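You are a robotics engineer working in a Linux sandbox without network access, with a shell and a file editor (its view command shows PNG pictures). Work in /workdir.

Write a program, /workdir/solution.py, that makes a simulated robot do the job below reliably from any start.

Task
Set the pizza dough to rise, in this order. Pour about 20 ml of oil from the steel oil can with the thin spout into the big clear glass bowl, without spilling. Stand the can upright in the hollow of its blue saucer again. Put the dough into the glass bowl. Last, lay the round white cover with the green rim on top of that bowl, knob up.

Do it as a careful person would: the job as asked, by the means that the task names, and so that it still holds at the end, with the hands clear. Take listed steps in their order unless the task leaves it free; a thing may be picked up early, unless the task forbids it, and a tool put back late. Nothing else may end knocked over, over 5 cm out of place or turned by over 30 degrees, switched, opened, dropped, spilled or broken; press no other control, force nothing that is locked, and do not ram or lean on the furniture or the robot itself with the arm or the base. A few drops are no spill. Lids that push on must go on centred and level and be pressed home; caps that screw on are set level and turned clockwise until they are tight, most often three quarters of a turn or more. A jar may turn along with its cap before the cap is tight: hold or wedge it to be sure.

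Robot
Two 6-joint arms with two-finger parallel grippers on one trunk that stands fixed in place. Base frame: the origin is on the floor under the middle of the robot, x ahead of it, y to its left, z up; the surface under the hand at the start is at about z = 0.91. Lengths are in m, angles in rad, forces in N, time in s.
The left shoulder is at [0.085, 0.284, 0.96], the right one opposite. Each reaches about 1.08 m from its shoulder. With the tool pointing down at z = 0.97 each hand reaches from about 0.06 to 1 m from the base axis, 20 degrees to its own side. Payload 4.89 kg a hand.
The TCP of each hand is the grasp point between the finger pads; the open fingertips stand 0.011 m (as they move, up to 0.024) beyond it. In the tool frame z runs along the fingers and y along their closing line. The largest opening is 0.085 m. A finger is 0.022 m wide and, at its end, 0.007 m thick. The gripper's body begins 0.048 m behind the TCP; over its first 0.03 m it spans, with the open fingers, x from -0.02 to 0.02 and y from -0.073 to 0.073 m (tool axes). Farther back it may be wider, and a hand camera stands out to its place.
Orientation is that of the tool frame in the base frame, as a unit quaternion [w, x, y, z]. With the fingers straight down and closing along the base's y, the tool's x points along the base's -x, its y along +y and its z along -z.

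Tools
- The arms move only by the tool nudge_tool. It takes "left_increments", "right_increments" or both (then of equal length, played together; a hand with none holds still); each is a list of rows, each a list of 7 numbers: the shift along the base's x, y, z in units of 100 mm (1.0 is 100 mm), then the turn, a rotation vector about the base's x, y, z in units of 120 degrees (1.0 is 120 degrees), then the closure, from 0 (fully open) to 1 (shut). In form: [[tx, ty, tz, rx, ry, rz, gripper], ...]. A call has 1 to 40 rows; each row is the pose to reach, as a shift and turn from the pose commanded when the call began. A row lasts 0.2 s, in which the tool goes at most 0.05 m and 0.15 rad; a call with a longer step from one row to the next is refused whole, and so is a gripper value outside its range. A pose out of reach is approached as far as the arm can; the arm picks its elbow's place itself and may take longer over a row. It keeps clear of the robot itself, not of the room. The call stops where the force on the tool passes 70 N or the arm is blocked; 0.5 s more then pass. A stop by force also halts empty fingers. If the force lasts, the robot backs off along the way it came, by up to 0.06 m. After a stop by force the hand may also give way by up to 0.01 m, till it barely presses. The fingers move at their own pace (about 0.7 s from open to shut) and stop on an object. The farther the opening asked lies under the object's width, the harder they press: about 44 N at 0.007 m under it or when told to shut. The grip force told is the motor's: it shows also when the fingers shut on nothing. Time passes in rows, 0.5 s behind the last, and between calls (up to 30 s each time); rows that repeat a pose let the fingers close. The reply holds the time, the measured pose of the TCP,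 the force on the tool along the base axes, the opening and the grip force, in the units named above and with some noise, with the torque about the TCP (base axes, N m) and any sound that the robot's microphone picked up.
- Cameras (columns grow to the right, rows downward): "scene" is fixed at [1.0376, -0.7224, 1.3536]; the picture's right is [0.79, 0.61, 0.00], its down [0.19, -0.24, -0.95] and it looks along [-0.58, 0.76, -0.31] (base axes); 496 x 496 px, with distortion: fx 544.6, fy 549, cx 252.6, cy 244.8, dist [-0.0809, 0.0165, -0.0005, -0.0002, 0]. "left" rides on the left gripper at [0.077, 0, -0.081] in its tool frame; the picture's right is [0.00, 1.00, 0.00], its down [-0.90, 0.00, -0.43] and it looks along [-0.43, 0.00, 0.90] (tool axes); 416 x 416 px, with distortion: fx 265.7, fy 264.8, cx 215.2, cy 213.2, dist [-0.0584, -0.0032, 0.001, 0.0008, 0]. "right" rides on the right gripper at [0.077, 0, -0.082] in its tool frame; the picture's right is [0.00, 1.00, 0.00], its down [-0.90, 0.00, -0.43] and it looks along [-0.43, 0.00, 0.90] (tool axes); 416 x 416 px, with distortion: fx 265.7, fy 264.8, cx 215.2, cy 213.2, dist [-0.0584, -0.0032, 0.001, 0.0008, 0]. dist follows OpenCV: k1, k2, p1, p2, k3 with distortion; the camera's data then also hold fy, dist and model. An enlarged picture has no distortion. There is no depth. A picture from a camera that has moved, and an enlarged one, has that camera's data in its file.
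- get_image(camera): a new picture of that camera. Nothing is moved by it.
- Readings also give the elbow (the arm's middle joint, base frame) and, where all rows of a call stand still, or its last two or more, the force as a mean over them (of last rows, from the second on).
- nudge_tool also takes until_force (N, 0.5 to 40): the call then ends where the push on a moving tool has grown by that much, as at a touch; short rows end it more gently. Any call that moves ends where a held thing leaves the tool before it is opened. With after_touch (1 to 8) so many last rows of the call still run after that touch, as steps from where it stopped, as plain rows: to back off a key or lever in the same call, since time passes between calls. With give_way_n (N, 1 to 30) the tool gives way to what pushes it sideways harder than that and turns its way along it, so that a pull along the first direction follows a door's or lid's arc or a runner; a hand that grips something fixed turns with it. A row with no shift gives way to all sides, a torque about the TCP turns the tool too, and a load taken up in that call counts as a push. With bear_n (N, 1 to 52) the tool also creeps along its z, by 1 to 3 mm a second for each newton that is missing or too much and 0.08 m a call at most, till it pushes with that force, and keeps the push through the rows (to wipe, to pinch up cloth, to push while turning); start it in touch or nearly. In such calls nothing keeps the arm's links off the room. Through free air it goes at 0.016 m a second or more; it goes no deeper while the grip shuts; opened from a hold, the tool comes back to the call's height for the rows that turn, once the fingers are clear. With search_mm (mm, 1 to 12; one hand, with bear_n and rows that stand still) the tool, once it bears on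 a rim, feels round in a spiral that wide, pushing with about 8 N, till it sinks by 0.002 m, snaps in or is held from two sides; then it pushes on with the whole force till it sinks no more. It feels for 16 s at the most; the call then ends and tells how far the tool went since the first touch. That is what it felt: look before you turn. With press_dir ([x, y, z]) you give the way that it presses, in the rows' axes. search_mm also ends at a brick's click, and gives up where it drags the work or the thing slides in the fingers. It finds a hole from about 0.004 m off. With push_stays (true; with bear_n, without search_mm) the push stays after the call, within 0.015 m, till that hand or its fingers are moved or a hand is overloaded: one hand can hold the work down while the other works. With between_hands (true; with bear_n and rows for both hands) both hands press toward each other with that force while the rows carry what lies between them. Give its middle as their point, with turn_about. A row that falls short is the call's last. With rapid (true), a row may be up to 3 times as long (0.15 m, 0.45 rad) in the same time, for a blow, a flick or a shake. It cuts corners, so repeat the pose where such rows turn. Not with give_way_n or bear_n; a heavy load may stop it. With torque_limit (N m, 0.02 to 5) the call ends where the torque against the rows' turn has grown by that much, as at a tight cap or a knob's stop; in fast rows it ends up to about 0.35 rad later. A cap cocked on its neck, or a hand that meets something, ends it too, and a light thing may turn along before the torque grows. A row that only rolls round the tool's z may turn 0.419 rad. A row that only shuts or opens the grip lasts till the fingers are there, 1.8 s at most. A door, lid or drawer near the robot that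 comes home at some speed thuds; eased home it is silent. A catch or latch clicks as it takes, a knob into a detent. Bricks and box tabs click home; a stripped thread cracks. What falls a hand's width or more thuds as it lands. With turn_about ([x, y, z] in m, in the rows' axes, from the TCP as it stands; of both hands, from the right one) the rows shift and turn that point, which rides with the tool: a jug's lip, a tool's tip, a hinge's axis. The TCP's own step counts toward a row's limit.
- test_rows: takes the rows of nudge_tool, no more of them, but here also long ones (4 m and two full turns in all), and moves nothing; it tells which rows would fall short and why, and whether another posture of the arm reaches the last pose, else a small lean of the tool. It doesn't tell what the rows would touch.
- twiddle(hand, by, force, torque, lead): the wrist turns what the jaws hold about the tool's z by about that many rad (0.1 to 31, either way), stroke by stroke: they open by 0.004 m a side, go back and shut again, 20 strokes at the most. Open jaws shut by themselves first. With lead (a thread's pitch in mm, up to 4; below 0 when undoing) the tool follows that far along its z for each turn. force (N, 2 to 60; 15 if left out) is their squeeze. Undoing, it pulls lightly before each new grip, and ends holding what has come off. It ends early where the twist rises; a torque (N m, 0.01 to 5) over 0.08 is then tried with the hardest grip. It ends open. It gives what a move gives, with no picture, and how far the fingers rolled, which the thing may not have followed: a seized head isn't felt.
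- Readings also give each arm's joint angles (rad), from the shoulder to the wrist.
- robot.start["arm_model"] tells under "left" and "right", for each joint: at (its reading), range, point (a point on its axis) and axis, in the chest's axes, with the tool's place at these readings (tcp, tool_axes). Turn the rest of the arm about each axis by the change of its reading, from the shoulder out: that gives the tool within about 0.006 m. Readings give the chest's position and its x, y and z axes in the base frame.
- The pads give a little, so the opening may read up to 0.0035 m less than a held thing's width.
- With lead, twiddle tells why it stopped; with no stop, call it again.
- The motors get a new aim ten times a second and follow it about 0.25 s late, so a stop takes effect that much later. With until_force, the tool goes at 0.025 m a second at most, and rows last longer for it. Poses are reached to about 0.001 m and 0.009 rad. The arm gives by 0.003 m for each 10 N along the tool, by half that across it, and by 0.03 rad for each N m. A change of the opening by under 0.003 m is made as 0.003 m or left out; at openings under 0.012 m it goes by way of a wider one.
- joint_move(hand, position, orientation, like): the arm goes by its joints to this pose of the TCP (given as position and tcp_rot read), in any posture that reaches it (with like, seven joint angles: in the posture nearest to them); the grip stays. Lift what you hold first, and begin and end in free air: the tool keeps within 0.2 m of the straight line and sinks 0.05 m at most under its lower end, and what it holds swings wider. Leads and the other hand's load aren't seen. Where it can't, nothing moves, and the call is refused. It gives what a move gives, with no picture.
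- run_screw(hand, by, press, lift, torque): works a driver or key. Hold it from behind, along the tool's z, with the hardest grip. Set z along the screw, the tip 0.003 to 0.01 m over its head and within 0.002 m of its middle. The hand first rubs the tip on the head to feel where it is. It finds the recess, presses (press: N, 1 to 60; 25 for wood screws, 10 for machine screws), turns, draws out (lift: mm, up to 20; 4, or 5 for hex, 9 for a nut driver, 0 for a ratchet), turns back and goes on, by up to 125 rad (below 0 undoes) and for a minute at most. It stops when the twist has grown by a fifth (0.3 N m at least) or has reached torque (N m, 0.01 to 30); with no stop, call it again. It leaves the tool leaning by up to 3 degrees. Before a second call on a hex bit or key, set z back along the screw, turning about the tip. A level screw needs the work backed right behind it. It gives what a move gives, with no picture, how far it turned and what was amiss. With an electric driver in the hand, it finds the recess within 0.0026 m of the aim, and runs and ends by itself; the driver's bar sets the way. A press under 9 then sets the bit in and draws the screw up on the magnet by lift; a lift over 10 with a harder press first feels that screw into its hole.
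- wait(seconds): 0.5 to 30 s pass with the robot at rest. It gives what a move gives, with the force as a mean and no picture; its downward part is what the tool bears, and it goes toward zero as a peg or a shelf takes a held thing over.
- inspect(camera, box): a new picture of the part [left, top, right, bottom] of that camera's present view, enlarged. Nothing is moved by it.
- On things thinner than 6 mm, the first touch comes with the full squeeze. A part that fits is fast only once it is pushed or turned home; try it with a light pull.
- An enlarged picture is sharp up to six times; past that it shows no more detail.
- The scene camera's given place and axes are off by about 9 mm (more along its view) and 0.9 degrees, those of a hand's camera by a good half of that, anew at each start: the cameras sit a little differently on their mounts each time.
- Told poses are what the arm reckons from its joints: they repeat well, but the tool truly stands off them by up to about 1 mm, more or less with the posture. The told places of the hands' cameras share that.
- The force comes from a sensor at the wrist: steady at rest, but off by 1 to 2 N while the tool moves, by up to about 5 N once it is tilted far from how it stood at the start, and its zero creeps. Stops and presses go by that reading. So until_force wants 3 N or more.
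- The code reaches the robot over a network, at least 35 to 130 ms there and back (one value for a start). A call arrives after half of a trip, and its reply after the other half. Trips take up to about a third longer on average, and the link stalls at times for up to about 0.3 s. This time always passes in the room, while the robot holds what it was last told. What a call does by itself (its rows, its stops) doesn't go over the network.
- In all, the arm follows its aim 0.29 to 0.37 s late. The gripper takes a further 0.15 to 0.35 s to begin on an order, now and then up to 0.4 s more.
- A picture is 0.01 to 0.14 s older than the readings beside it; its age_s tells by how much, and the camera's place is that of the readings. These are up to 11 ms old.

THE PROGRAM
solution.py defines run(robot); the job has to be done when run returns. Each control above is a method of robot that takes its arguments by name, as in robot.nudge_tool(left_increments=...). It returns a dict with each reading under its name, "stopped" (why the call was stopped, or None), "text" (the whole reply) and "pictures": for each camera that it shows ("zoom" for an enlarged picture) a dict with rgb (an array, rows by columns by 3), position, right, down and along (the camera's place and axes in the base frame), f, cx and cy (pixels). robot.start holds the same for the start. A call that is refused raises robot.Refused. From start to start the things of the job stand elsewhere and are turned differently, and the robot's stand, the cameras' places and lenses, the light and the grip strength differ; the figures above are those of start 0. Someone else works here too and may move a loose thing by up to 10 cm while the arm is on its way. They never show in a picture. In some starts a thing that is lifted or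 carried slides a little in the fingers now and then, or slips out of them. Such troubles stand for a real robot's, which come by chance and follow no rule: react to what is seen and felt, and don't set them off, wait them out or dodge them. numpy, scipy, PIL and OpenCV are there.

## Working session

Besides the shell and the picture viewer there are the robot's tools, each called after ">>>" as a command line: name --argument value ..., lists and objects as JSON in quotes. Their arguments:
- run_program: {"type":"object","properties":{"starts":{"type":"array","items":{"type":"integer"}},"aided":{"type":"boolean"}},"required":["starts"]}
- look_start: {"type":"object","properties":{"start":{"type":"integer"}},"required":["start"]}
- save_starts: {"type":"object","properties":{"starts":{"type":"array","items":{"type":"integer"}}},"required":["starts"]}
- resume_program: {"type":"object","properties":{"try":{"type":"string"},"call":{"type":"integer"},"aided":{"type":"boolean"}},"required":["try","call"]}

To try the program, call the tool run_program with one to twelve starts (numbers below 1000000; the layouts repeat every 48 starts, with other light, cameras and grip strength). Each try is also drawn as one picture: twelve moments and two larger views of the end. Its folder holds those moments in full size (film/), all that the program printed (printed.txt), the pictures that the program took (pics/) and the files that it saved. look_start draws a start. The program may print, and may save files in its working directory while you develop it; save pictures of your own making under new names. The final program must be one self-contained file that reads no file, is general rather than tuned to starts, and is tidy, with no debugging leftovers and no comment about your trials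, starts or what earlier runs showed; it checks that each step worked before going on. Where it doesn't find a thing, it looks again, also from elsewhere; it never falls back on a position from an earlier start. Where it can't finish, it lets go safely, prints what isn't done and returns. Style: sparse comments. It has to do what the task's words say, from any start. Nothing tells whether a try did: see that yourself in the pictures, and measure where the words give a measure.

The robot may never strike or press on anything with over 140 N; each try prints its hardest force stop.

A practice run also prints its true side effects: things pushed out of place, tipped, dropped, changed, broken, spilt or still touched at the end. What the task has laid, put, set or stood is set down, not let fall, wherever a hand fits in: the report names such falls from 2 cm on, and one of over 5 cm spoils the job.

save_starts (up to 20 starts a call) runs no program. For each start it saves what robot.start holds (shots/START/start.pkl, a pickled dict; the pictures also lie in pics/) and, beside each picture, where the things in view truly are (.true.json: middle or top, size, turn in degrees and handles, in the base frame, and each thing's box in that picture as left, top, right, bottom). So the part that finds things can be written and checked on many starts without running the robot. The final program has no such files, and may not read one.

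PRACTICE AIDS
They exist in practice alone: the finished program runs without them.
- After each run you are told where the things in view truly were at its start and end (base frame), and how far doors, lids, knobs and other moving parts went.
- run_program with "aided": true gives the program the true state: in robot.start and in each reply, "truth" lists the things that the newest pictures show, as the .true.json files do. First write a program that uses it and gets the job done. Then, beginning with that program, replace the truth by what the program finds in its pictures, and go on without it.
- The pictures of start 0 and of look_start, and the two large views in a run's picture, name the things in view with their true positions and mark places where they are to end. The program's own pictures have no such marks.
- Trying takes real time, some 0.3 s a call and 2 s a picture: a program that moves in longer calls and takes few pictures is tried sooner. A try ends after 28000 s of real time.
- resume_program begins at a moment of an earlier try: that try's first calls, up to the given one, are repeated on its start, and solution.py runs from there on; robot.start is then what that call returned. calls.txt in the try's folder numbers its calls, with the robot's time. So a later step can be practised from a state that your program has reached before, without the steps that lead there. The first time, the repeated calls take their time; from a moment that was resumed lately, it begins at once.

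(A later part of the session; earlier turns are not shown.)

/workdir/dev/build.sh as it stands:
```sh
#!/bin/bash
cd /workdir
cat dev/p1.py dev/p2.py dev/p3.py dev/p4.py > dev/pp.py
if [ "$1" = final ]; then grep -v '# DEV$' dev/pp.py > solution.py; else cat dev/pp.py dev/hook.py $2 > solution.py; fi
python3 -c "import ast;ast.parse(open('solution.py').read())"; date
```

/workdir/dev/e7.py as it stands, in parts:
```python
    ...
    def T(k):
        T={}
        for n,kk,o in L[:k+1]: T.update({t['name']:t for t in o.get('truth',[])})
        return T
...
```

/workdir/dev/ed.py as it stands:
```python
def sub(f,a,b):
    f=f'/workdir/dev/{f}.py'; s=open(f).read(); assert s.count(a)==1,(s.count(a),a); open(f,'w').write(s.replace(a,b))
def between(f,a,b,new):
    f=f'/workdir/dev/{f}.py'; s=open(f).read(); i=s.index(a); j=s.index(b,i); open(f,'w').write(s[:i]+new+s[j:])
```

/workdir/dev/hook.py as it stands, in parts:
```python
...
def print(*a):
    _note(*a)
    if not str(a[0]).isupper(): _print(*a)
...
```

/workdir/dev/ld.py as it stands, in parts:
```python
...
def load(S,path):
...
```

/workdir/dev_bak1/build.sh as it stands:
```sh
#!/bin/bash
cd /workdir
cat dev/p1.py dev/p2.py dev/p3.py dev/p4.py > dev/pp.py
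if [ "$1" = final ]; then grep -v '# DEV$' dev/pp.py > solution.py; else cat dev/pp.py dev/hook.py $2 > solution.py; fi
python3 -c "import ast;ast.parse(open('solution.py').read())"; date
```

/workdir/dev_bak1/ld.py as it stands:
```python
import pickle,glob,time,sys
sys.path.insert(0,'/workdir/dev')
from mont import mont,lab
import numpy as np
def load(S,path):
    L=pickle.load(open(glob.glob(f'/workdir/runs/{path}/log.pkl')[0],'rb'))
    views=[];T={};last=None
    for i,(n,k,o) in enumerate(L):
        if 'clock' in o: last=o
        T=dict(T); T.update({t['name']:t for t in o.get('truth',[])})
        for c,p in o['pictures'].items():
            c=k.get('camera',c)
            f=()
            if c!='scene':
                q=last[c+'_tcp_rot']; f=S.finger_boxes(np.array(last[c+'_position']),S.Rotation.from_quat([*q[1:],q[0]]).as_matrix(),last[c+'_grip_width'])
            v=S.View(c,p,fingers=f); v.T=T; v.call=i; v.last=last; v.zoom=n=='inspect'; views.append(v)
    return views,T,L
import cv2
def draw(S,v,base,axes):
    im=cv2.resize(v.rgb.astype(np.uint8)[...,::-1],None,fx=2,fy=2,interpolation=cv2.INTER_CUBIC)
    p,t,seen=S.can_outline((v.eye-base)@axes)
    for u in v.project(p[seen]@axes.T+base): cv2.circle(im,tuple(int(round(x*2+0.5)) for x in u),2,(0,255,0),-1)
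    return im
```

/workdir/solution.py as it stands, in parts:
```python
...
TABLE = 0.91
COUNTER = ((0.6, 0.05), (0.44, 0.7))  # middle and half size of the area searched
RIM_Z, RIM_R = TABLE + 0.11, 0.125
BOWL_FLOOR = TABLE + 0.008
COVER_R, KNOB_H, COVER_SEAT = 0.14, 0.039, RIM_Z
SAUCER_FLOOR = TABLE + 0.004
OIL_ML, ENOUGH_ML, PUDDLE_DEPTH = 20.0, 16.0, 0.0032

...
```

```bash
cd /workdir; cat dev/e7.py; python3 dev/e7.py '016_*' | tail -30; python3 - <<'E'
import pickle,glob
for f in sorted(glob.glob('runs/016_*/log.pkl')):
    L=pickle.load(open(f,'rb')); T={}
    for n,k,o in L:
        for t in o.get('truth',[]): T[t['name']]=t
    print(f.split('/')[1], [(n[-6:],T[n].get('tilt'),T[n].get('centre')) for n in ('steel oil can','round bowl cover','pizza dough')], T['pizza dough'].get('size'))
E
```

```text
import sys,pickle; sys.path.insert(0,'/workdir/dev')
import pp as S, numpy as np
from ld import *
for r in allruns(*sys.argv[1:]):
    L=pickle.load(open(f'runs/{r}/log.pkl','rb')); N=notes(r)
    c=[c for c,t in N if t.startswith('STOP') and 'left' in t and 'as much' in t][0]
    def T(k):
        T={}
        for n,kk,o in L[:k+1]: T.update({t['name']:t for t in o.get('truth',[])})
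        return T
    sa=np.array(T(c-1)['blue saucer']['centre'][:2]); d=lambda p:np.round((np.array(p[:2])-sa)*1000).astype(int).tolist()
    vec=lambda t:eval(t[t.index('['):t.index(']')+1])
    sv=[t for cc,t in N if 'SAUCER' in t]
    lo=[t for cc,t in N if t.startswith('loose') and cc>c][0]; st=[(cc,t) for cc,t in N if t.startswith('standing') and cc>c][0]
    a,e=T(c),T(st[0])
    print(r[4:],'sauc est',d(vec(sv[0])),d(vec(sv[2])),'| touch lid',d(a['oil can lid']['centre']),a['oil can lid']['centre'][2],'t',a['steel oil can']['tilt'],'Fz',L[c][2]['left_ft_force'][2],'est',d(vec(lo)),round(vec(lo)[2],3),lo.split('tilt')[1],'| end lid',d(e['oil can lid']['centre']),e['oil can lid']['centre'][2],'t',e['steel oil can']['tilt'],'est',d(vec(st[1])),st[1][-5:])
start113 sauc est [1, 0] [0, -1] | touch lid [1, 0] 1.095 t 1 Fz -2.0 est [1, 1] 0.915  0.0 0.191 | end lid [0, -1] 1.094 t 0 est [2, -1] 0.443
start114 sauc est [0, 1] [0, 0] | touch lid [1, -1] 1.095 t 1 Fz -3.6 est [0, 1] 0.914  0.4 0.196 | end lid [0, 1] 1.094 t 0 est [-1, 2] 0.426
start115 sauc est [-1, -1] [-1, 0] | touch lid [1, 2] 1.095 t 1 Fz -4.2 est [-1, -2] 0.916  1.0 0.193 | end lid [-1, 0] 1.094 t 0 est [0, -2] 0.403
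start147 sauc est [0, 1] [-2, 0] | touch lid [0, -1] 1.095 t 1 Fz -5.1 est [0, 5] 0.914  1.5 0.179 | end lid [0, -1] 1.095 t 1 est [0, 2] 0.425
start149 sauc est [0, 1] [0, 1] | touch lid [-1, 0] 1.095 t 1 Fz -6.1 est [1, 0] 0.913  1.0 0.195 | end lid [-1, 0] 1.095 t 1 est [-1, 2] 0.399
start150 sauc est [1, 1] [1, 1] | touch lid [2, -1] 1.095 t 1 Fz -1.4 est [2, 1] 0.913  0.3 0.193 | end lid [0, 1] 1.094 t 0 est [2, 2] 0.429
start153 sauc est [0, 0] [0, 2] | touch lid [1, -1] 1.095 t 1 Fz -4.9 est [0, 2] 0.916  0.9 0.201 | end lid [0, 0] 1.094 t 0 est [1, -1] 0.447
start154 sauc est [-1, 1] [-2, 1] | touch lid [0, 1] 1.095 t 0 Fz -1.8 est [1, 1] 0.913  0.8 0.218 | end lid [0, -1] 1.094 t 0 est [0, 0] 0.478
start156 sauc est [0, 0] [-1, -1] | touch lid [0, 0] 1.095 t 1 Fz 0.4 est [-1, 2] 0.914  1.0 0.202 | end lid [0, 0] 1.095 t 1 est [0, 1] 0.438
start157 sauc est [0, 1] [-2, 1] | touch lid [-1, -3] 1.095 t 1 Fz -2.2 est [0, 2] 0.912  0.3 0.228 | end lid [0, 0] 1.094 t 0 est [-1, 2] 0.454
start158 sauc est [0, 0] [0, 0] | touch lid [0, 0] 1.095 t 1 Fz -0.8 est [-1, 1] 0.914  0.7 0.216 | end lid [-1, 1] 1.094 t 0 est [-1, 2] 0.422
start159 sauc est [-1, 1] [-1, 1] | touch lid [0, -1] 1.095 t 1 Fz -3.0 est [-2, 3] 0.914  0.9 0.213 | end lid [0, 1] 1.094 t 0 est [-1, 2] 0.466
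016_start113 [('il can', 0, [0.663, 0.272, 0.998]), (' cover', 0, [0.375, -0.001, 1.039]), (' dough', None, [0.373, -0.001, 0.956])] None
016_start114 [('il can', 0, [0.613, 0.274, 0.998]), (' cover', 0, [0.443, -0.003, 1.039]), (' dough', None, [0.445, -0.007, 0.952])] None
016_start115 [('il can', 0, [0.612, 0.273, 0.998]), (' cover', 0, [0.42, 0.013, 1.039]), (' dough', None, [0.422, 0.015, 0.953])] None
016_start147 [('il can', 1, [0.663, 0.274, 0.999]), (' cover', 0, [0.739, -0.005, 1.039]), (' dough', None, [0.744, -0.003, 0.95])] None
016_start149 [('il can', 1, [0.663, 0.324, 0.999]), (' cover', 0, [0.729, 0.089, 1.039]), (' dough', None, [0.732, 0.097, 0.956])] None
016_start150 [('il can', 0, [0.613, 0.274, 0.998]), (' cover', 0, [0.478, 0.0, 1.039]), (' dough', None, [0.482, -0.004, 0.949])] None
016_start153 [('il can', 0, [0.663, 0.273, 0.998]), (' cover', 0, [0.72, 0.027, 1.039]), (' dough', None, [0.722, 0.025, 0.953])] None
016_start154 [('il can', 0, [0.713, 0.273, 0.998]), (' cover', 0, [0.547, 0.031, 1.039]), (' dough', None, [0.546, 0.027, 0.953])] None
016_start156 [('il can', 1, [0.613, 0.274, 0.999]), (' cover', 0, [0.737, -0.023, 1.039]), (' dough', None, [0.74, -0.022, 0.952])] None
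016_start157 [('il can', 0, [0.714, 0.223, 0.998]), (' cover', 0, [0.48, -0.077, 1.039]), (' dough', None, [0.48, -0.077, 0.955])] None
016_start158 [('il can', 0, [0.662, 0.324, 0.998]), (' cover', 0, [0.607, 0.022, 1.039]), (' dough', None, [0.609, 0.017, 0.949])] None
016_start159 [('il can', 0, [0.663, 0.274, 0.998]), (' cover', 0, [0.71, -0.036, 1.039]), (' dough', None, [0.712, -0.039, 0.949])] None
```

```bash
cd /workdir/dev; python3 - <<'E'
from ed import *
sub('p1','RIM_Z, RIM_R = TABLE + 0.11, 0.125\nBOWL_FLOOR = TABLE + 0.008\n','RIM_Z, BOWL_FLOOR, SAUCER_FLOOR = TABLE + 0.11, TABLE + 0.008, TABLE + 0.004\n')
sub('p1','SAUCER_FLOOR = TABLE + 0.004\nOIL','OIL')
E
./build.sh final; cp -r /workdir/dev /workdir/dev_bak3; sed -n 1,32p ../solution.py; grep -c "DEV\|truth\|pickle" ../solution.py; md5sum ../solution.py
```

```text
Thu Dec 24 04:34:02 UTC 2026
"""Oil the glass bowl, put the can back, put the dough in and lay the cover on."""
import itertools

import cv2
import numpy as np
from scipy.optimize import least_squares
from scipy.spatial.transform import Rotation

X, Y, Z = np.eye(3)
DEG = np.pi / 180
DOWN = np.diag([-1.0, 1.0, -1.0])
HANDS = ("left", "right")
ARM_BASE = {"left": np.array([0.06, 0.42, 0.96]), "right": np.array([0.06, -0.42, 0.96])}
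OPEN = 0.085

TABLE = 0.91
COUNTER = ((0.6, 0.05), (0.44, 0.7))  # middle and half size of the area searched
RIM_Z, BOWL_FLOOR, SAUCER_FLOOR = TABLE + 0.11, TABLE + 0.008, TABLE + 0.004
COVER_R, KNOB_H, COVER_SEAT = 0.14, 0.039, RIM_Z
OIL_ML, ENOUGH_ML, PUDDLE_DEPTH = 20.0, 16.0, 0.0032

# The can's frame: origin under its middle, x toward the spout, z up. Rows are x, z and radius.
BODY = np.array([[0, 58, 31.2], [0, 165, 28.2]]) / 1000
SPOUT = np.array([[57, 38, 8.5], [60.5, 55, 8], [62, 75, 7.7], [64, 100, 6.8], [65.5, 125, 5.8],
                  [68, 143, 5.2], [72, 153, 4.8], [80, 163, 4.2]]) / 1000
HANDLE = (np.array([[-33, 160], [-52, 161], [-62, 158], [-69, 148], [-73, 103], [-60, 70],
                    [-52, 61], [-36, 57]]) / 1000,
          np.array([[-33, 148], [-50, 150], [-58, 143], [-60, 103], [-48, 73], [-36, 68]]) / 1000)


def turn(vector):
    return Rotation.from_rotvec(vector).as_matrix()
0
86fe35c03d65a5963310a2ec6a81b1a0  ../solution.py
```

>>> run_program --starts '[20,21,22,23,24,25,26,27,28,29,30,31]'

```text
start 20: the program ran to its end; ended at 165 s after 138 calls; force stops 0; side effects: none; picture: runs/017_start20/film.png
truly, at the start (base frame, m): steel oil can middle [0.663, 0.223, 0.998], turned -114.0 degrees; glass mixing bowl middle [0.494, -0.082, 0.965], turned 80.0 degrees; saucer top [0.665, 0.228, 0.914], turned -90.0 degrees; pizza dough middle [0.568, -0.321, 0.933]; round bowl cover middle [0.375, 0.294, 0.929], turned 3.0 degrees; glass bowl rim top [0.494, -0.082, 1.02], turned 80.0 degrees; oil can lid middle [0.665, 0.228, 1.094], turned to -0.0 degrees (shut 0.0, open 105.0)
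truly, at the end (base frame, m): steel oil can middle [0.663, 0.224, 0.998], turned -114.0 degrees; glass mixing bowl middle [0.494, -0.082, 0.965], turned 80.0 degrees; saucer top [0.665, 0.228, 0.914], turned -90.0 degrees; round bowl cover middle [0.495, -0.082, 1.039], turned -56.0 degrees; glass bowl rim top [0.494, -0.082, 1.02], turned 80.0 degrees; oil can lid middle [0.665, 0.229, 1.094], turned to -0.0 degrees (shut 0.0, open 105.0); brush bristles middle [0.733, 0.139, 0.916], turned to 1.7 degrees (shut -60.0, open 60.0)
truly, parts that move: oil can lid turns from 0 (shut) to 105 (open) degrees: -0 at the start, -0 to -0 on the way, -0 at the end; brush bristles turns from -60 (shut) to 60 (open) degrees: 1.7 at the start, 1.7 to 1.7 on the way, 1.7 at the end
About 19 ml of oil are in the bowl.
The dough is set to rise.

start 21: the program ran to its end; ended at 157 s after 134 calls; force stops 0; side effects: none; picture: runs/017_start21/film.png
truly, at the start (base frame, m): steel oil can middle [0.713, 0.273, 0.998], turned -114.0 degrees; glass mixing bowl middle [0.811, 0.011, 0.965], turned -78.0 degrees; saucer top [0.715, 0.278, 0.914], turned -90.0 degrees; pizza dough middle [0.618, -0.271, 0.933]; round bowl cover middle [0.423, 0.188, 0.929], turned -143.0 degrees; glass bowl rim top [0.811, 0.011, 1.02], turned -78.0 degrees; oil can lid middle [0.715, 0.278, 1.094], turned to -0.0 degrees (shut 0.0, open 105.0); blue saucer middle [0.715, 0.278, 0.92], turned -90.0 degrees; brush bristles middle [0.783, 0.189, 0.916], turned to 1.7 degrees (shut -60.0, open 60.0)
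truly, at the end (base frame, m): steel oil can middle [0.712, 0.274, 0.998], turned -117.0 degrees; glass mixing bowl middle [0.811, 0.011, 0.965], turned -78.0 degrees; saucer top [0.715, 0.278, 0.914], turned -90.0 degrees; round bowl cover middle [0.815, 0.011, 1.039], turned 114.0 degrees; glass bowl rim top [0.811, 0.011, 1.02], turned -78.0 degrees; oil can lid middle [0.715, 0.279, 1.094], turned to -0.0 degrees (shut 0.0, open 105.0); brush bristles middle [0.783, 0.189, 0.916], turned to 1.7 degrees (shut -60.0, open 60.0); silicone basting brush middle [0.839, 0.255, 0.916], turned -130.0 degrees; blue saucer middle [0.715, 0.278, 0.92], turned -90.0 degrees
truly, parts that move: oil can lid turns from 0 (shut) to 105 (open) degrees: -0 at the start, -0 to -0 on the way, -0 at the end; brush bristles turns from -60 (shut) to 60 (open) degrees: 1.7 at the start, 1.7 to 1.7 on the way, 1.7 at the end
About 20 ml of oil are in the bowl.
The dough is set to rise.

start 22: the program ran to its end; ended at 156 s after 136 calls; force stops 0; side effects: none; picture: runs/017_start22/film.png
truly, at the start (base frame, m): steel oil can middle [0.713, 0.323, 0.998], turned -114.0 degrees; glass mixing bowl middle [0.659, 0.043, 0.965], turned 64.0 degrees; saucer top [0.715, 0.328, 0.914], turned -90.0 degrees; pizza dough middle [0.618, -0.221, 0.933]; round bowl cover middle [0.403, 0.613, 0.929], turned 176.0 degrees; glass bowl rim top [0.659, 0.043, 1.02], turned 64.0 degrees; oil can lid middle [0.715, 0.328, 1.094], turned to -0.0 degrees (shut 0.0, open 105.0)
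truly, at the end (base frame, m): steel oil can middle [0.713, 0.324, 0.998], turned -117.0 degrees; glass mixing bowl middle [0.659, 0.043, 0.965], turned 64.0 degrees; round bowl cover middle [0.658, 0.043, 1.039], turned 116.0 degrees; glass bowl rim top [0.659, 0.043, 1.02], turned 64.0 degrees; oil can lid middle [0.715, 0.329, 1.094], turned to -0.0 degrees (shut 0.0, open 105.0); brush bristles middle [0.783, 0.239, 0.916], turned to 1.7 degrees (shut -60.0, open 60.0); silicone basting brush middle [0.84, 0.305, 0.916], turned -131.0 degrees; blue saucer middle [0.715, 0.328, 0.92], turned -90.0 degrees
truly, parts that move: oil can lid turns from 0 (shut) to 105 (open) degrees: -0 at the start, -0 to -0 on the way, -0 at the end; brush bristles turns from -60 (shut) to 60 (open) degrees: 1.7 at the start, 1.7 to 1.7 on the way, 1.7 at the end
About 20 ml of oil are in the bowl.
The dough is set to rise.

start 23: the program ran to its end; ended at 158 s after 136 calls; force stops 0; side effects: none; picture: runs/017_start23/film.png
truly, at the start (base frame, m): steel oil can middle [0.713, 0.273, 0.998], turned -114.0 degrees; glass mixing bowl middle [0.571, -0.009, 0.965], turned -158.0 degrees; saucer top [0.715, 0.278, 0.914], turned -90.0 degrees; pizza dough middle [0.618, -0.271, 0.933]; round bowl cover middle [0.438, 0.32, 0.929], turned -174.0 degrees; glass bowl rim top [0.571, -0.009, 1.02], turned -158.0 degrees; oil can lid middle [0.715, 0.278, 1.094], turned to -0.0 degrees (shut 0.0, open 105.0)
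truly, at the end (base frame, m): steel oil can middle [0.713, 0.274, 0.998], turned -114.0 degrees; glass mixing bowl middle [0.571, -0.009, 0.965], turned -158.0 degrees; round bowl cover middle [0.57, -0.007, 1.039], turned 126.0 degrees; glass bowl rim top [0.571, -0.009, 1.02], turned -158.0 degrees; oil can lid middle [0.715, 0.278, 1.094], turned to -0.0 degrees (shut 0.0, open 105.0); brush bristles middle [0.783, 0.189, 0.916], turned to 1.7 degrees (shut -60.0, open 60.0); blue saucer middle [0.715, 0.278, 0.92], turned -89.0 degrees
truly, parts that move: oil can lid turns from 0 (shut) to 105 (open) degrees: -0 at the start, -0 to -0 on the way, -0 at the end; brush bristles turns from -60 (shut) to 60 (open) degrees: 1.7 at the start, 1.7 to 1.7 on the way, 1.7 at the end
About 20 ml of oil are in the bowl.
The dough is set to rise.

start 24: the program ran to its end; ended at 507 s after 298 calls; force stops 0; side effects: none; picture: runs/017_start24/film.png
truly, at the start (base frame, m): steel oil can middle [0.613, 0.223, 0.998], turned -114.0 degrees; glass mixing bowl middle [0.659, -0.024, 0.965], turned 174.0 degrees; pizza dough middle [0.518, -0.321, 0.933]; round bowl cover middle [0.308, 0.118, 0.929], turned 69.0 degrees; glass bowl rim top [0.659, -0.024, 1.02], turned 174.0 degrees; oil can lid middle [0.615, 0.228, 1.094], turned to -0.0 degrees (shut 0.0, open 105.0); blue saucer middle [0.615, 0.228, 0.92], turned -90.0 degrees
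truly, at the end (base frame, m): steel oil can middle [0.612, 0.226, 1.002], turned -125.0 degrees; glass mixing bowl middle [0.659, -0.024, 0.965], turned 174.0 degrees; saucer top [0.615, 0.228, 0.914], turned -90.0 degrees; pizza dough middle [0.518, -0.321, 0.933]; round bowl cover middle [0.308, 0.118, 0.929], turned 69.0 degrees; glass bowl rim top [0.659, -0.024, 1.02], turned 174.0 degrees; oil can lid middle [0.614, 0.212, 1.097], turned to -0.0 degrees (shut 0.0, open 105.0); blue saucer middle [0.615, 0.228, 0.92], turned -90.0 degrees; brush bristles middle [0.683, 0.139, 0.916], turned to 1.7 degrees (shut -60.0, open 60.0); silicone basting brush middle [0.74, 0.205, 0.916], turned -131.0 degrees; steel mixer bowl middle [0.789, 0.494, 0.994], turned -82.0 degrees
truly, parts that move: oil can lid turns from 0 (shut) to 105 (open) degrees: -0 at the start, -0 to -0 on the way, -0 at the end; brush bristles turns from -60 (shut) to 60 (open) degrees: 1.7 at the start, 1.7 to 1.7 on the way, 1.7 at the end
About 21 ml of oil are in the bowl.
Trouble with the can: it is not seen between the fingers
Trouble with the can: it is not to be seen standing
Trouble with the can: it is not to be seen standing
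Trouble with the can: it is not to be seen standing
Trouble with the can: it is not to be seen standing
Trouble with the can: it is not to be seen standing
Trouble with the can: it is not to be seen standing
Trouble with the can: it is not to be seen standing
Trouble with the can: it is not to be seen standing
Trouble with the can: it is not to be seen standing
Not done: oil poured and can put back; dough in the bowl; cover on the bowl

start 25: the program ran to its end; ended at 121 s after 100 calls; force stops 0; side effects: none; picture: runs/017_start25/film.png
truly, at the start (base frame, m): steel oil can middle [0.637, -0.173, 0.998], turned 66.0 degrees; glass mixing bowl middle [0.558, 0.067, 0.965], turned 177.0 degrees; saucer top [0.635, -0.178, 0.914], turned 90.0 degrees; pizza dough middle [0.732, 0.371, 0.933]; round bowl cover middle [0.95, -0.382, 0.929], turned 171.0 degrees; glass bowl rim top [0.558, 0.067, 1.02], turned 177.0 degrees; oil can lid middle [0.635, -0.178, 1.094], turned to -0.0 degrees (shut 0.0, open 105.0); silicone basting brush middle [0.511, -0.155, 0.916], turned 50.0 degrees; brush bristles middle [0.567, -0.089, 0.916], turned to 1.7 degrees (shut -60.0, open 60.0); blue saucer middle [0.635, -0.178, 0.92], turned 90.0 degrees; steel mixer bowl middle [0.461, -0.444, 0.994], turned 98.0 degrees
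truly, at the end (base frame, m): steel oil can middle [0.637, -0.173, 0.998], turned 59.0 degrees; glass mixing bowl middle [0.551, 0.06, 0.965], turned 173.0 degrees; pizza dough middle [0.732, 0.371, 0.933]; round bowl cover middle [0.95, -0.382, 0.929], turned 171.0 degrees; glass bowl rim top [0.551, 0.06, 1.02], turned 173.0 degrees; oil can lid middle [0.635, -0.177, 1.094], turned to -0.0 degrees (shut 0.0, open 105.0); silicone basting brush middle [0.511, -0.155, 0.916], turned 50.0 degrees; brush bristles middle [0.567, -0.089, 0.916], turned to 1.7 degrees (shut -60.0, open 60.0); blue saucer middle [0.635, -0.178, 0.92], turned 90.0 degrees; steel mixer bowl middle [0.461, -0.444, 0.994], turned 98.0 degrees
truly, parts that move: oil can lid turns from 0 (shut) to 105 (open) degrees: -0 at the start, -0 to -0 on the way, -0 at the end; brush bristles turns from -60 (shut) to 60 (open) degrees: 1.7 at the start, 1.7 to 1.7 on the way, 1.7 at the end; island left drawer slides from 0 (shut) to 420 (open) mm: 0 at the start, 0 to 0 on the way, 0 at the end
About 0 ml of oil are in the bowl.
About 0 ml of oil are in the bowl.
About 0 ml of oil are in the bowl.
About 0 ml of oil are in the bowl.
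Not done: oil poured and can put back; dough in the bowl; cover on the bowl

start 26: the program ran to its end; ended at 171 s after 134 calls; force stops 0; side effects: none; picture: runs/017_start26/film.png
truly, at the start (base frame, m): steel oil can middle [0.663, 0.323, 0.998], turned -114.0 degrees; glass mixing bowl middle [0.35, 0.037, 0.965], turned 91.0 degrees; saucer top [0.665, 0.328, 0.914], turned -90.0 degrees; pizza dough middle [0.568, -0.221, 0.933]; round bowl cover middle [0.364, 0.391, 0.929], turned 62.0 degrees; glass bowl rim top [0.35, 0.037, 1.02], turned 91.0 degrees; oil can lid middle [0.665, 0.328, 1.094], turned to -0.0 degrees (shut 0.0, open 105.0)
truly, at the end (base frame, m): steel oil can middle [0.663, 0.324, 0.998], turned -114.0 degrees; glass mixing bowl middle [0.35, 0.037, 0.965], turned 91.0 degrees; round bowl cover middle [0.35, 0.04, 1.039], turned 2.0 degrees; glass bowl rim top [0.35, 0.037, 1.02], turned 91.0 degrees; oil can lid middle [0.665, 0.329, 1.094], turned to -0.0 degrees (shut 0.0, open 105.0)
truly, parts that move: oil can lid turns from 0 (shut) to 105 (open) degrees: -0 at the start, -0 to -0 on the way, -0 at the end; brush bristles turns from -60 (shut) to 60 (open) degrees: 1.7 at the start, 1.7 to 1.7 on the way, 1.7 at the end
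About 21 ml of oil are in the bowl.
The dough is set to rise.

start 27: the program ran to its end; ended at 162 s after 132 calls; force stops 0; side effects: none; picture: runs/017_start27/film.png
truly, at the start (base frame, m): steel oil can middle [0.713, 0.273, 0.998], turned -114.0 degrees; glass mixing bowl middle [0.725, -0.021, 0.965], turned -178.0 degrees; saucer top [0.715, 0.278, 0.914], turned -90.0 degrees; pizza dough middle [0.618, -0.271, 0.933]; round bowl cover middle [0.431, 0.372, 0.929], turned -78.0 degrees; glass bowl rim top [0.725, -0.021, 1.02], turned -178.0 degrees
truly, at the end (base frame, m): steel oil can middle [0.713, 0.275, 0.999], turned -125.0 degrees; glass mixing bowl middle [0.725, -0.021, 0.965], turned -178.0 degrees; saucer top [0.716, 0.279, 0.914], turned -91.0 degrees; round bowl cover middle [0.724, -0.021, 1.039], turned -153.0 degrees; glass bowl rim top [0.725, -0.021, 1.02], turned -178.0 degrees; oil can lid middle [0.715, 0.276, 1.095], turned to -0.0 degrees (shut 0.0, open 105.0); brush bristles middle [0.783, 0.189, 0.916], turned to 1.7 degrees (shut -60.0, open 60.0); silicone basting brush middle [0.84, 0.255, 0.916], turned -131.0 degrees; blue saucer middle [0.716, 0.279, 0.92], turned -91.0 degrees
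truly, parts that move: oil can lid turns from 0 (shut) to 105 (open) degrees: -0 at the start, -0 to -0 on the way, -0 at the end; brush bristles turns from -60 (shut) to 60 (open) degrees: 1.7 at the start, 1.7 to 1.7 on the way, 1.7 at the end
About 20 ml of oil are in the bowl.
The dough is set to rise.

start 28: the program ran to its end; ended at 205 s after 154 calls; force stops 0; side effects: none; picture: runs/017_start28/film.png
truly, at the start (base frame, m): steel oil can middle [0.663, 0.223, 0.998], turned -114.0 degrees; glass mixing bowl middle [0.766, -0.023, 0.965], turned 87.0 degrees; saucer top [0.665, 0.228, 0.914], turned -90.0 degrees; pizza dough middle [0.568, -0.321, 0.933]; round bowl cover middle [0.359, 0.498, 0.929], turned -178.0 degrees; glass bowl rim top [0.766, -0.023, 1.02], turned 87.0 degrees; oil can lid middle [0.665, 0.228, 1.094], turned to -0.0 degrees (shut 0.0, open 105.0)
truly, at the end (base frame, m): steel oil can middle [0.663, 0.224, 0.998], turned -117.0 degrees; glass mixing bowl middle [0.766, -0.023, 0.965], turned 87.0 degrees; round bowl cover middle [0.767, -0.022, 1.039], turned 110.0 degrees; glass bowl rim top [0.766, -0.023, 1.02], turned 87.0 degrees; oil can lid middle [0.665, 0.229, 1.094], turned to -0.0 degrees (shut 0.0, open 105.0); brush bristles middle [0.733, 0.139, 0.916], turned to 1.7 degrees (shut -60.0, open 60.0); silicone basting brush middle [0.79, 0.205, 0.916], turned -131.0 degrees; blue saucer middle [0.665, 0.228, 0.92], turned -90.0 degrees
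truly, parts that move: oil can lid turns from 0 (shut) to 105 (open) degrees: -0 at the start, -0 to -0 on the way, -0 at the end; brush bristles turns from -60 (shut) to 60 (open) degrees: 1.7 at the start, 1.7 to 1.7 on the way, 1.7 at the end; island left drawer slides from 0 (shut) to 420 (open) mm: 0 at the start, 0 to 0 on the way, 0 at the end; island middle top drawer slides from 0 (shut) to 420 (open) mm: 0 at the start, 0 to 0 on the way, 0 at the end
About 20 ml of oil are in the bowl.
Trouble with the cover: stopped in row 5 (left hand): the held thing left the tool; the commanded pose is now the measured one
The dough is set to rise.

start 29: the program ran to its end; ended at 189 s after 148 calls; force stops 0; side effects: none; picture: runs/017_start29/film.png
truly, at the start (base frame, m): steel oil can middle [0.663, 0.273, 0.998], turned -114.0 degrees; glass mixing bowl middle [0.545, 0.017, 0.965], turned -3.0 degrees; saucer top [0.665, 0.278, 0.914], turned -90.0 degrees; pizza dough middle [0.568, -0.271, 0.933]; round bowl cover middle [0.351, 0.489, 0.929], turned -173.0 degrees; glass bowl rim top [0.545, 0.017, 1.02], turned -3.0 degrees; oil can lid middle [0.665, 0.278, 1.094], turned to -0.0 degrees (shut 0.0, open 105.0); blue saucer middle [0.665, 0.278, 0.92], turned -90.0 degrees
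truly, at the end (base frame, m): steel oil can middle [0.663, 0.272, 0.998], turned -114.0 degrees; glass mixing bowl middle [0.545, 0.017, 0.965], turned -3.0 degrees; round bowl cover middle [0.545, 0.019, 1.039], turned 126.0 degrees; glass bowl rim top [0.545, 0.017, 1.02], turned -3.0 degrees; oil can lid middle [0.665, 0.277, 1.094], turned to -0.0 degrees (shut 0.0, open 105.0); brush bristles middle [0.733, 0.189, 0.916], turned to 1.7 degrees (shut -60.0, open 60.0); blue saucer middle [0.665, 0.278, 0.92], turned -90.0 degrees; silicone basting brush middle [0.79, 0.255, 0.916], turned -131.0 degrees
truly, parts that move: oil can lid turns from 0 (shut) to 105 (open) degrees: -0 at the start, -0 to -0 on the way, -0 at the end; brush bristles turns from -60 (shut) to 60 (open) degrees: 1.7 at the start, 1.7 to 1.7 on the way, 1.7 at the end
About 20 ml of oil are in the bowl.
Trouble with the dough: it has moved
The dough is set to rise.

start 30: the program ran to its end; ended at 164 s after 135 calls; force stops 0; side effects: none; picture: runs/017_start30/film.png
truly, at the start (base frame, m): steel oil can middle [0.663, 0.273, 0.998], turned -114.0 degrees; glass mixing bowl middle [0.369, -0.084, 0.965], turned -176.0 degrees; pizza dough middle [0.568, -0.271, 0.933]; round bowl cover middle [0.386, 0.325, 0.929], turned 162.0 degrees; glass bowl rim top [0.369, -0.084, 1.02], turned -176.0 degrees; oil can lid middle [0.665, 0.278, 1.094], turned to -0.0 degrees (shut 0.0, open 105.0); blue saucer middle [0.665, 0.278, 0.92], turned -90.0 degrees; brush bristles middle [0.733, 0.189, 0.916], turned to 1.7 degrees (shut -60.0, open 60.0); silicone basting brush middle [0.789, 0.255, 0.916], turned -130.0 degrees
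truly, at the end (base frame, m): steel oil can middle [0.663, 0.274, 0.998], turned -114.0 degrees; glass mixing bowl middle [0.369, -0.084, 0.965], turned -176.0 degrees; saucer top [0.665, 0.278, 0.914], turned -89.0 degrees; round bowl cover middle [0.363, -0.077, 1.039], turned 104.0 degrees; glass bowl rim top [0.369, -0.084, 1.02], turned -176.0 degrees
truly, parts that move: oil can lid turns from 0 (shut) to 105 (open) degrees: -0 at the start, -0 to -0 on the way, -0 at the end; brush bristles turns from -60 (shut) to 60 (open) degrees: 1.7 at the start, 1.7 to 1.7 on the way, 1.7 at the end
About 21 ml of oil are in the bowl.
The dough is set to rise.

start 31: the program ran to its end; ended at 171 s after 83 calls; force stops 2, the hardest at 79 N; side effects: oil can is still touched; picture: runs/017_start31/film.png
truly, at the start (base frame, m): steel oil can middle [0.637, -0.173, 0.998], turned 66.0 degrees; glass mixing bowl middle [0.761, 0.11, 0.965], turned -4.0 degrees; pizza dough middle [0.732, 0.371, 0.933]; round bowl cover middle [0.837, -0.43, 0.929], turned 86.0 degrees; glass bowl rim top [0.761, 0.11, 1.02], turned -4.0 degrees; oil can lid middle [0.635, -0.178, 1.094], turned to -0.0 degrees (shut 0.0, open 105.0); silicone basting brush middle [0.511, -0.155, 0.916], turned 50.0 degrees; steel mixer bowl middle [0.461, -0.444, 0.994], turned 98.0 degrees; brush bristles middle [0.567, -0.089, 0.916], turned to 1.7 degrees (shut -60.0, open 60.0); blue saucer middle [0.635, -0.178, 0.92], turned 90.0 degrees
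truly, at the end (base frame, m): steel oil can middle [0.708, -0.033, 1.156], turned 69.0 degrees; glass mixing bowl middle [0.761, 0.11, 0.965], turned -4.0 degrees; saucer top [0.635, -0.178, 0.914], turned 90.0 degrees; pizza dough middle [0.732, 0.371, 0.933]; round bowl cover middle [0.837, -0.43, 0.929], turned 86.0 degrees; glass bowl rim top [0.761, 0.11, 1.02], turned -4.0 degrees; oil can lid middle [0.712, -0.034, 1.252], turned to -0.0 degrees (shut 0.0, open 105.0); brush bristles middle [0.567, -0.089, 0.916], turned to 1.7 degrees (shut -60.0, open 60.0); blue saucer middle [0.635, -0.178, 0.92], turned 90.0 degrees; silicone basting brush middle [0.511, -0.155, 0.916], turned 50.0 degrees
truly, parts that move: oil can lid turns from 0 (shut) to 105 (open) degrees: -0 at the start, -0 to -0 on the way, -0 at the end; brush bristles turns from -60 (shut) to 60 (open) degrees: 1.7 at the start, 1.7 to 1.7 on the way, 1.7 at the end; island left drawer slides from 0 (shut) to 420 (open) mm: 0 at the start, 0 to 0 on the way, 0 at the end
Trouble with the can: not all of these were found: bowl, saucer, dough, cover
About 0 ml of oil are in the bowl.
About 0 ml of oil are in the bowl.
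About 0 ml of oil are in the bowl.
Trouble with the can: the left hand fell short of its aim
Trouble in letting go: the left hand fell short of its aim
Trouble in letting go: stopped in row 5 (left hand): the force on the tool passed its limit at 75 N (the readings are from after the stop) (hand on the other arm); the commanded pose is now the measured one
Trouble in letting go: stopped in row 7 (left hand): the force on the tool passed its limit at 79 N (the readings are from after the stop) (hand on the other arm); the commanded pose is now the measured one
Not done: oil poured and can put back; dough in the bowl; cover on the bowl
```

View /workdir/runs/017_start25/film.png

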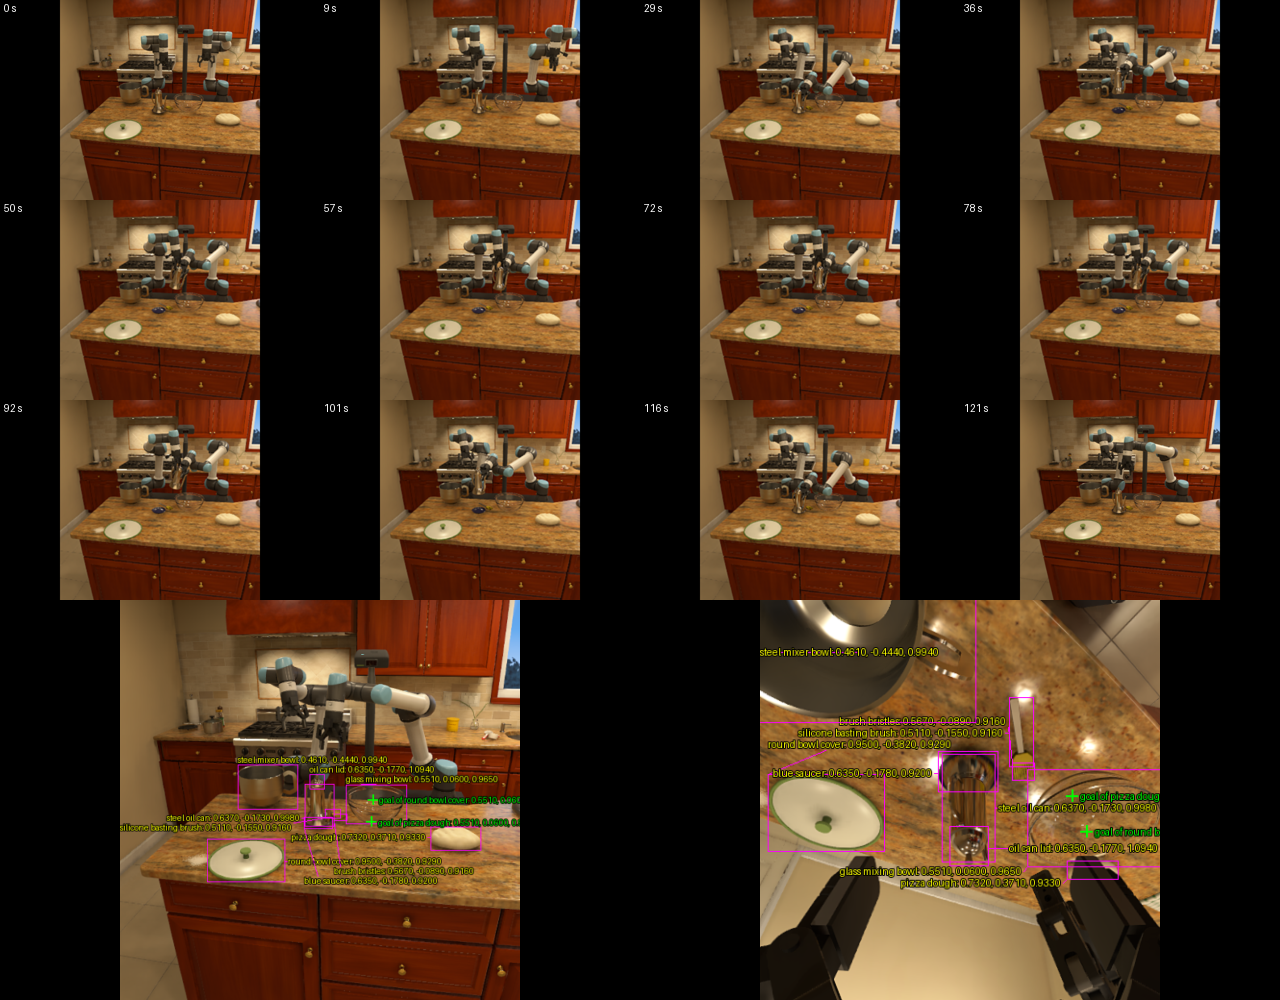

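View /workdir/runs/017_start31/film.png

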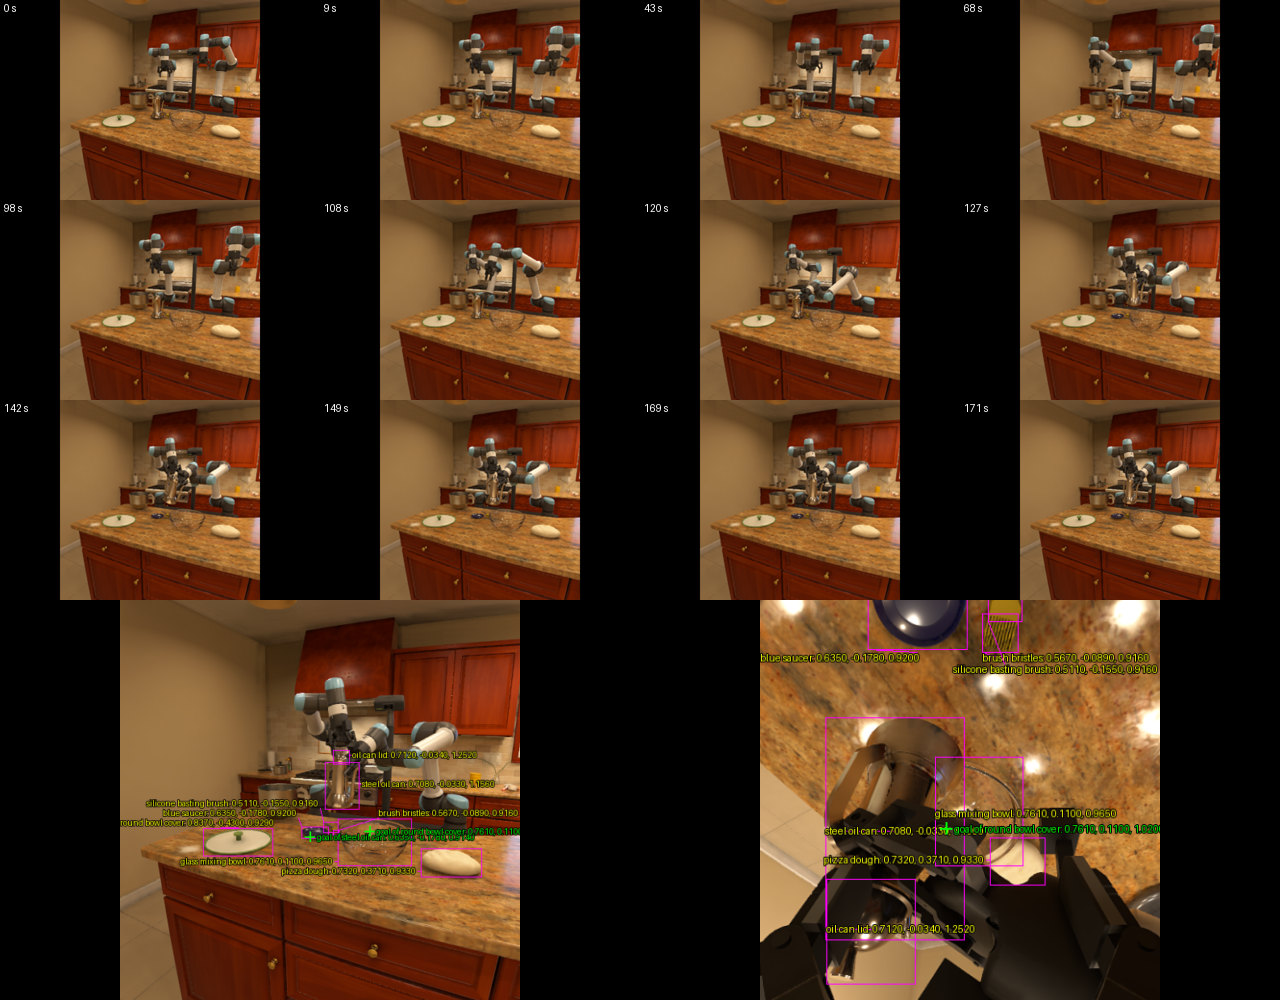

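View /workdir/runs/017_start24/film.png

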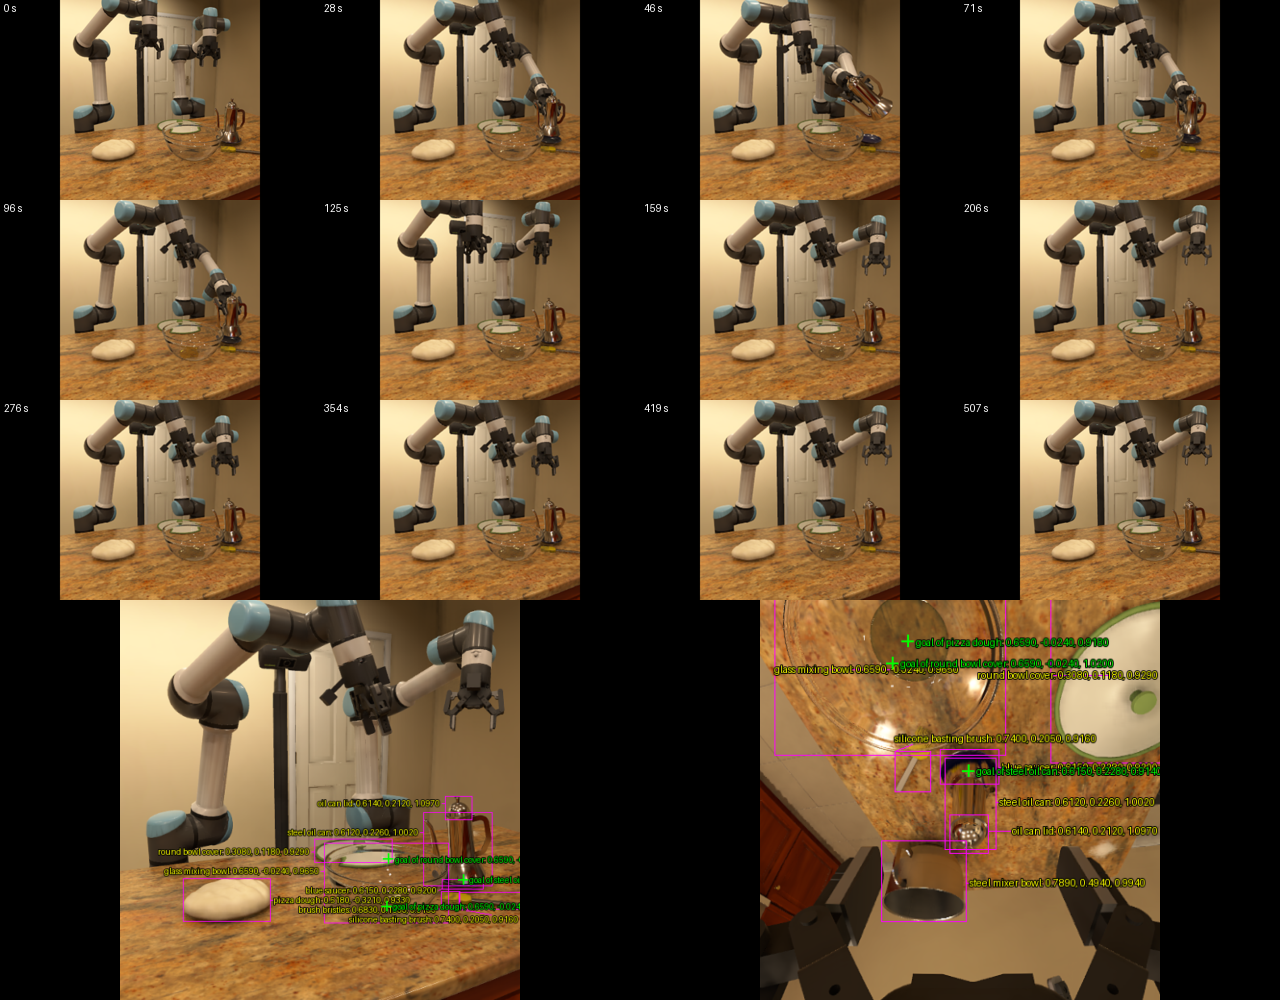

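```bash
cd /workdir; ls runs/017_start24 runs/017_start25/pics | head -80 | tr '\n' ' '; cat runs/017_start25/pics/$(ls runs/017_start25/pics | grep json | head -1); ls runs/017_start24/pics | grep png | head -60 | tr '\n' ' '
```

```text
runs/017_start24: calls.txt film film.png pics printed.txt solution.py  runs/017_start25/pics: 000_left.json 000_left.png 000_right.json 000_right.png 000_scene.json 000_scene.png 001_left.json 001_left.png 002_right.json 002_right.png 004_left.json 004_left.png 005_right.json 005_right.png 008_left.json 008_left.png 009_right.json 009_right.png 012_left.json 012_left.png 014_left.json 014_left.png 017_left.json 017_left.png 018_zoom.json 018_zoom.png 023_left.json 023_left.png 024_zoom.json 024_zoom.png 026_right.json 026_right.png 027_zoom.json 027_zoom.png 030_right.json 030_right.png 031_zoom.json 031_zoom.png 033_right.json 033_right.png 034_zoom.json 034_zoom.png 035_left.json 035_left.png 036_zoom.json 036_zoom.png 039_zoom.json 039_zoom.png 040_zoom.json 040_zoom.png 043_left.json 043_left.png 044_zoom.json 044_zoom.png 047_right.json 047_right.png 048_zoom.json 048_zoom.png 050_right.json 050_right.png 051_zoom.json 051_zoom.png 052_left.json 052_left.png 053_zoom.json 053_zoom.png 056_zoom.json 056_zoom.png 057_zoom.json 057_zoom.png 060_left.json {"position": [0.3535, 0.1982, 1.3446], "right": [0.001, 1.0, 0.0005], "down": [0.9026, -0.0011, 0.4305], "along": [0.4305, -0.0, -0.9026], "f": 265.7, "cx": 215.2, "cy": 213.2, "fy": 264.8, "dist": [-0.0584, -0.0032, 0.001, 0.0008, 0], "model": "radial", "age_s": 0.018}000_left.png 000_right.png 000_scene.png 001_left.png 002_right.png 004_left.png 005_right.png 008_left.png 009_right.png 012_left.png 014_left.png 017_left.png 018_zoom.png 023_left.png 024_zoom.png 027_right.png 028_zoom.png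 029_left.png 030_zoom.png 032_zoom.png 033_zoom.png 035_zoom.png 038_zoom.png 040_zoom.png 042_zoom.png 044_zoom.png 046_zoom.png 049_zoom.png 051_zoom.png 053_zoom.png 055_zoom.png 057_zoom.png 060_zoom.png 062_zoom.png 064_zoom.png 066_zoom.png 068_zoom.png 071_zoom.png 075_left.png 076_zoom.png 078_right.png 079_zoom.png 080_left.png 081_zoom.png 084_zoom.png 085_left.png 086_zoom.png 090_left.png 091_zoom.png 095_right.png 096_zoom.png 097_left.png 098_zoom.png 100_zoom.png 101_left.png 102_zoom.png 107_left.png 108_zoom.png 112_right.png 113_zoom.png 
```

```bash
cd /workdir; dev/build.sh
```

```text
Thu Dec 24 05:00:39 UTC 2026
```

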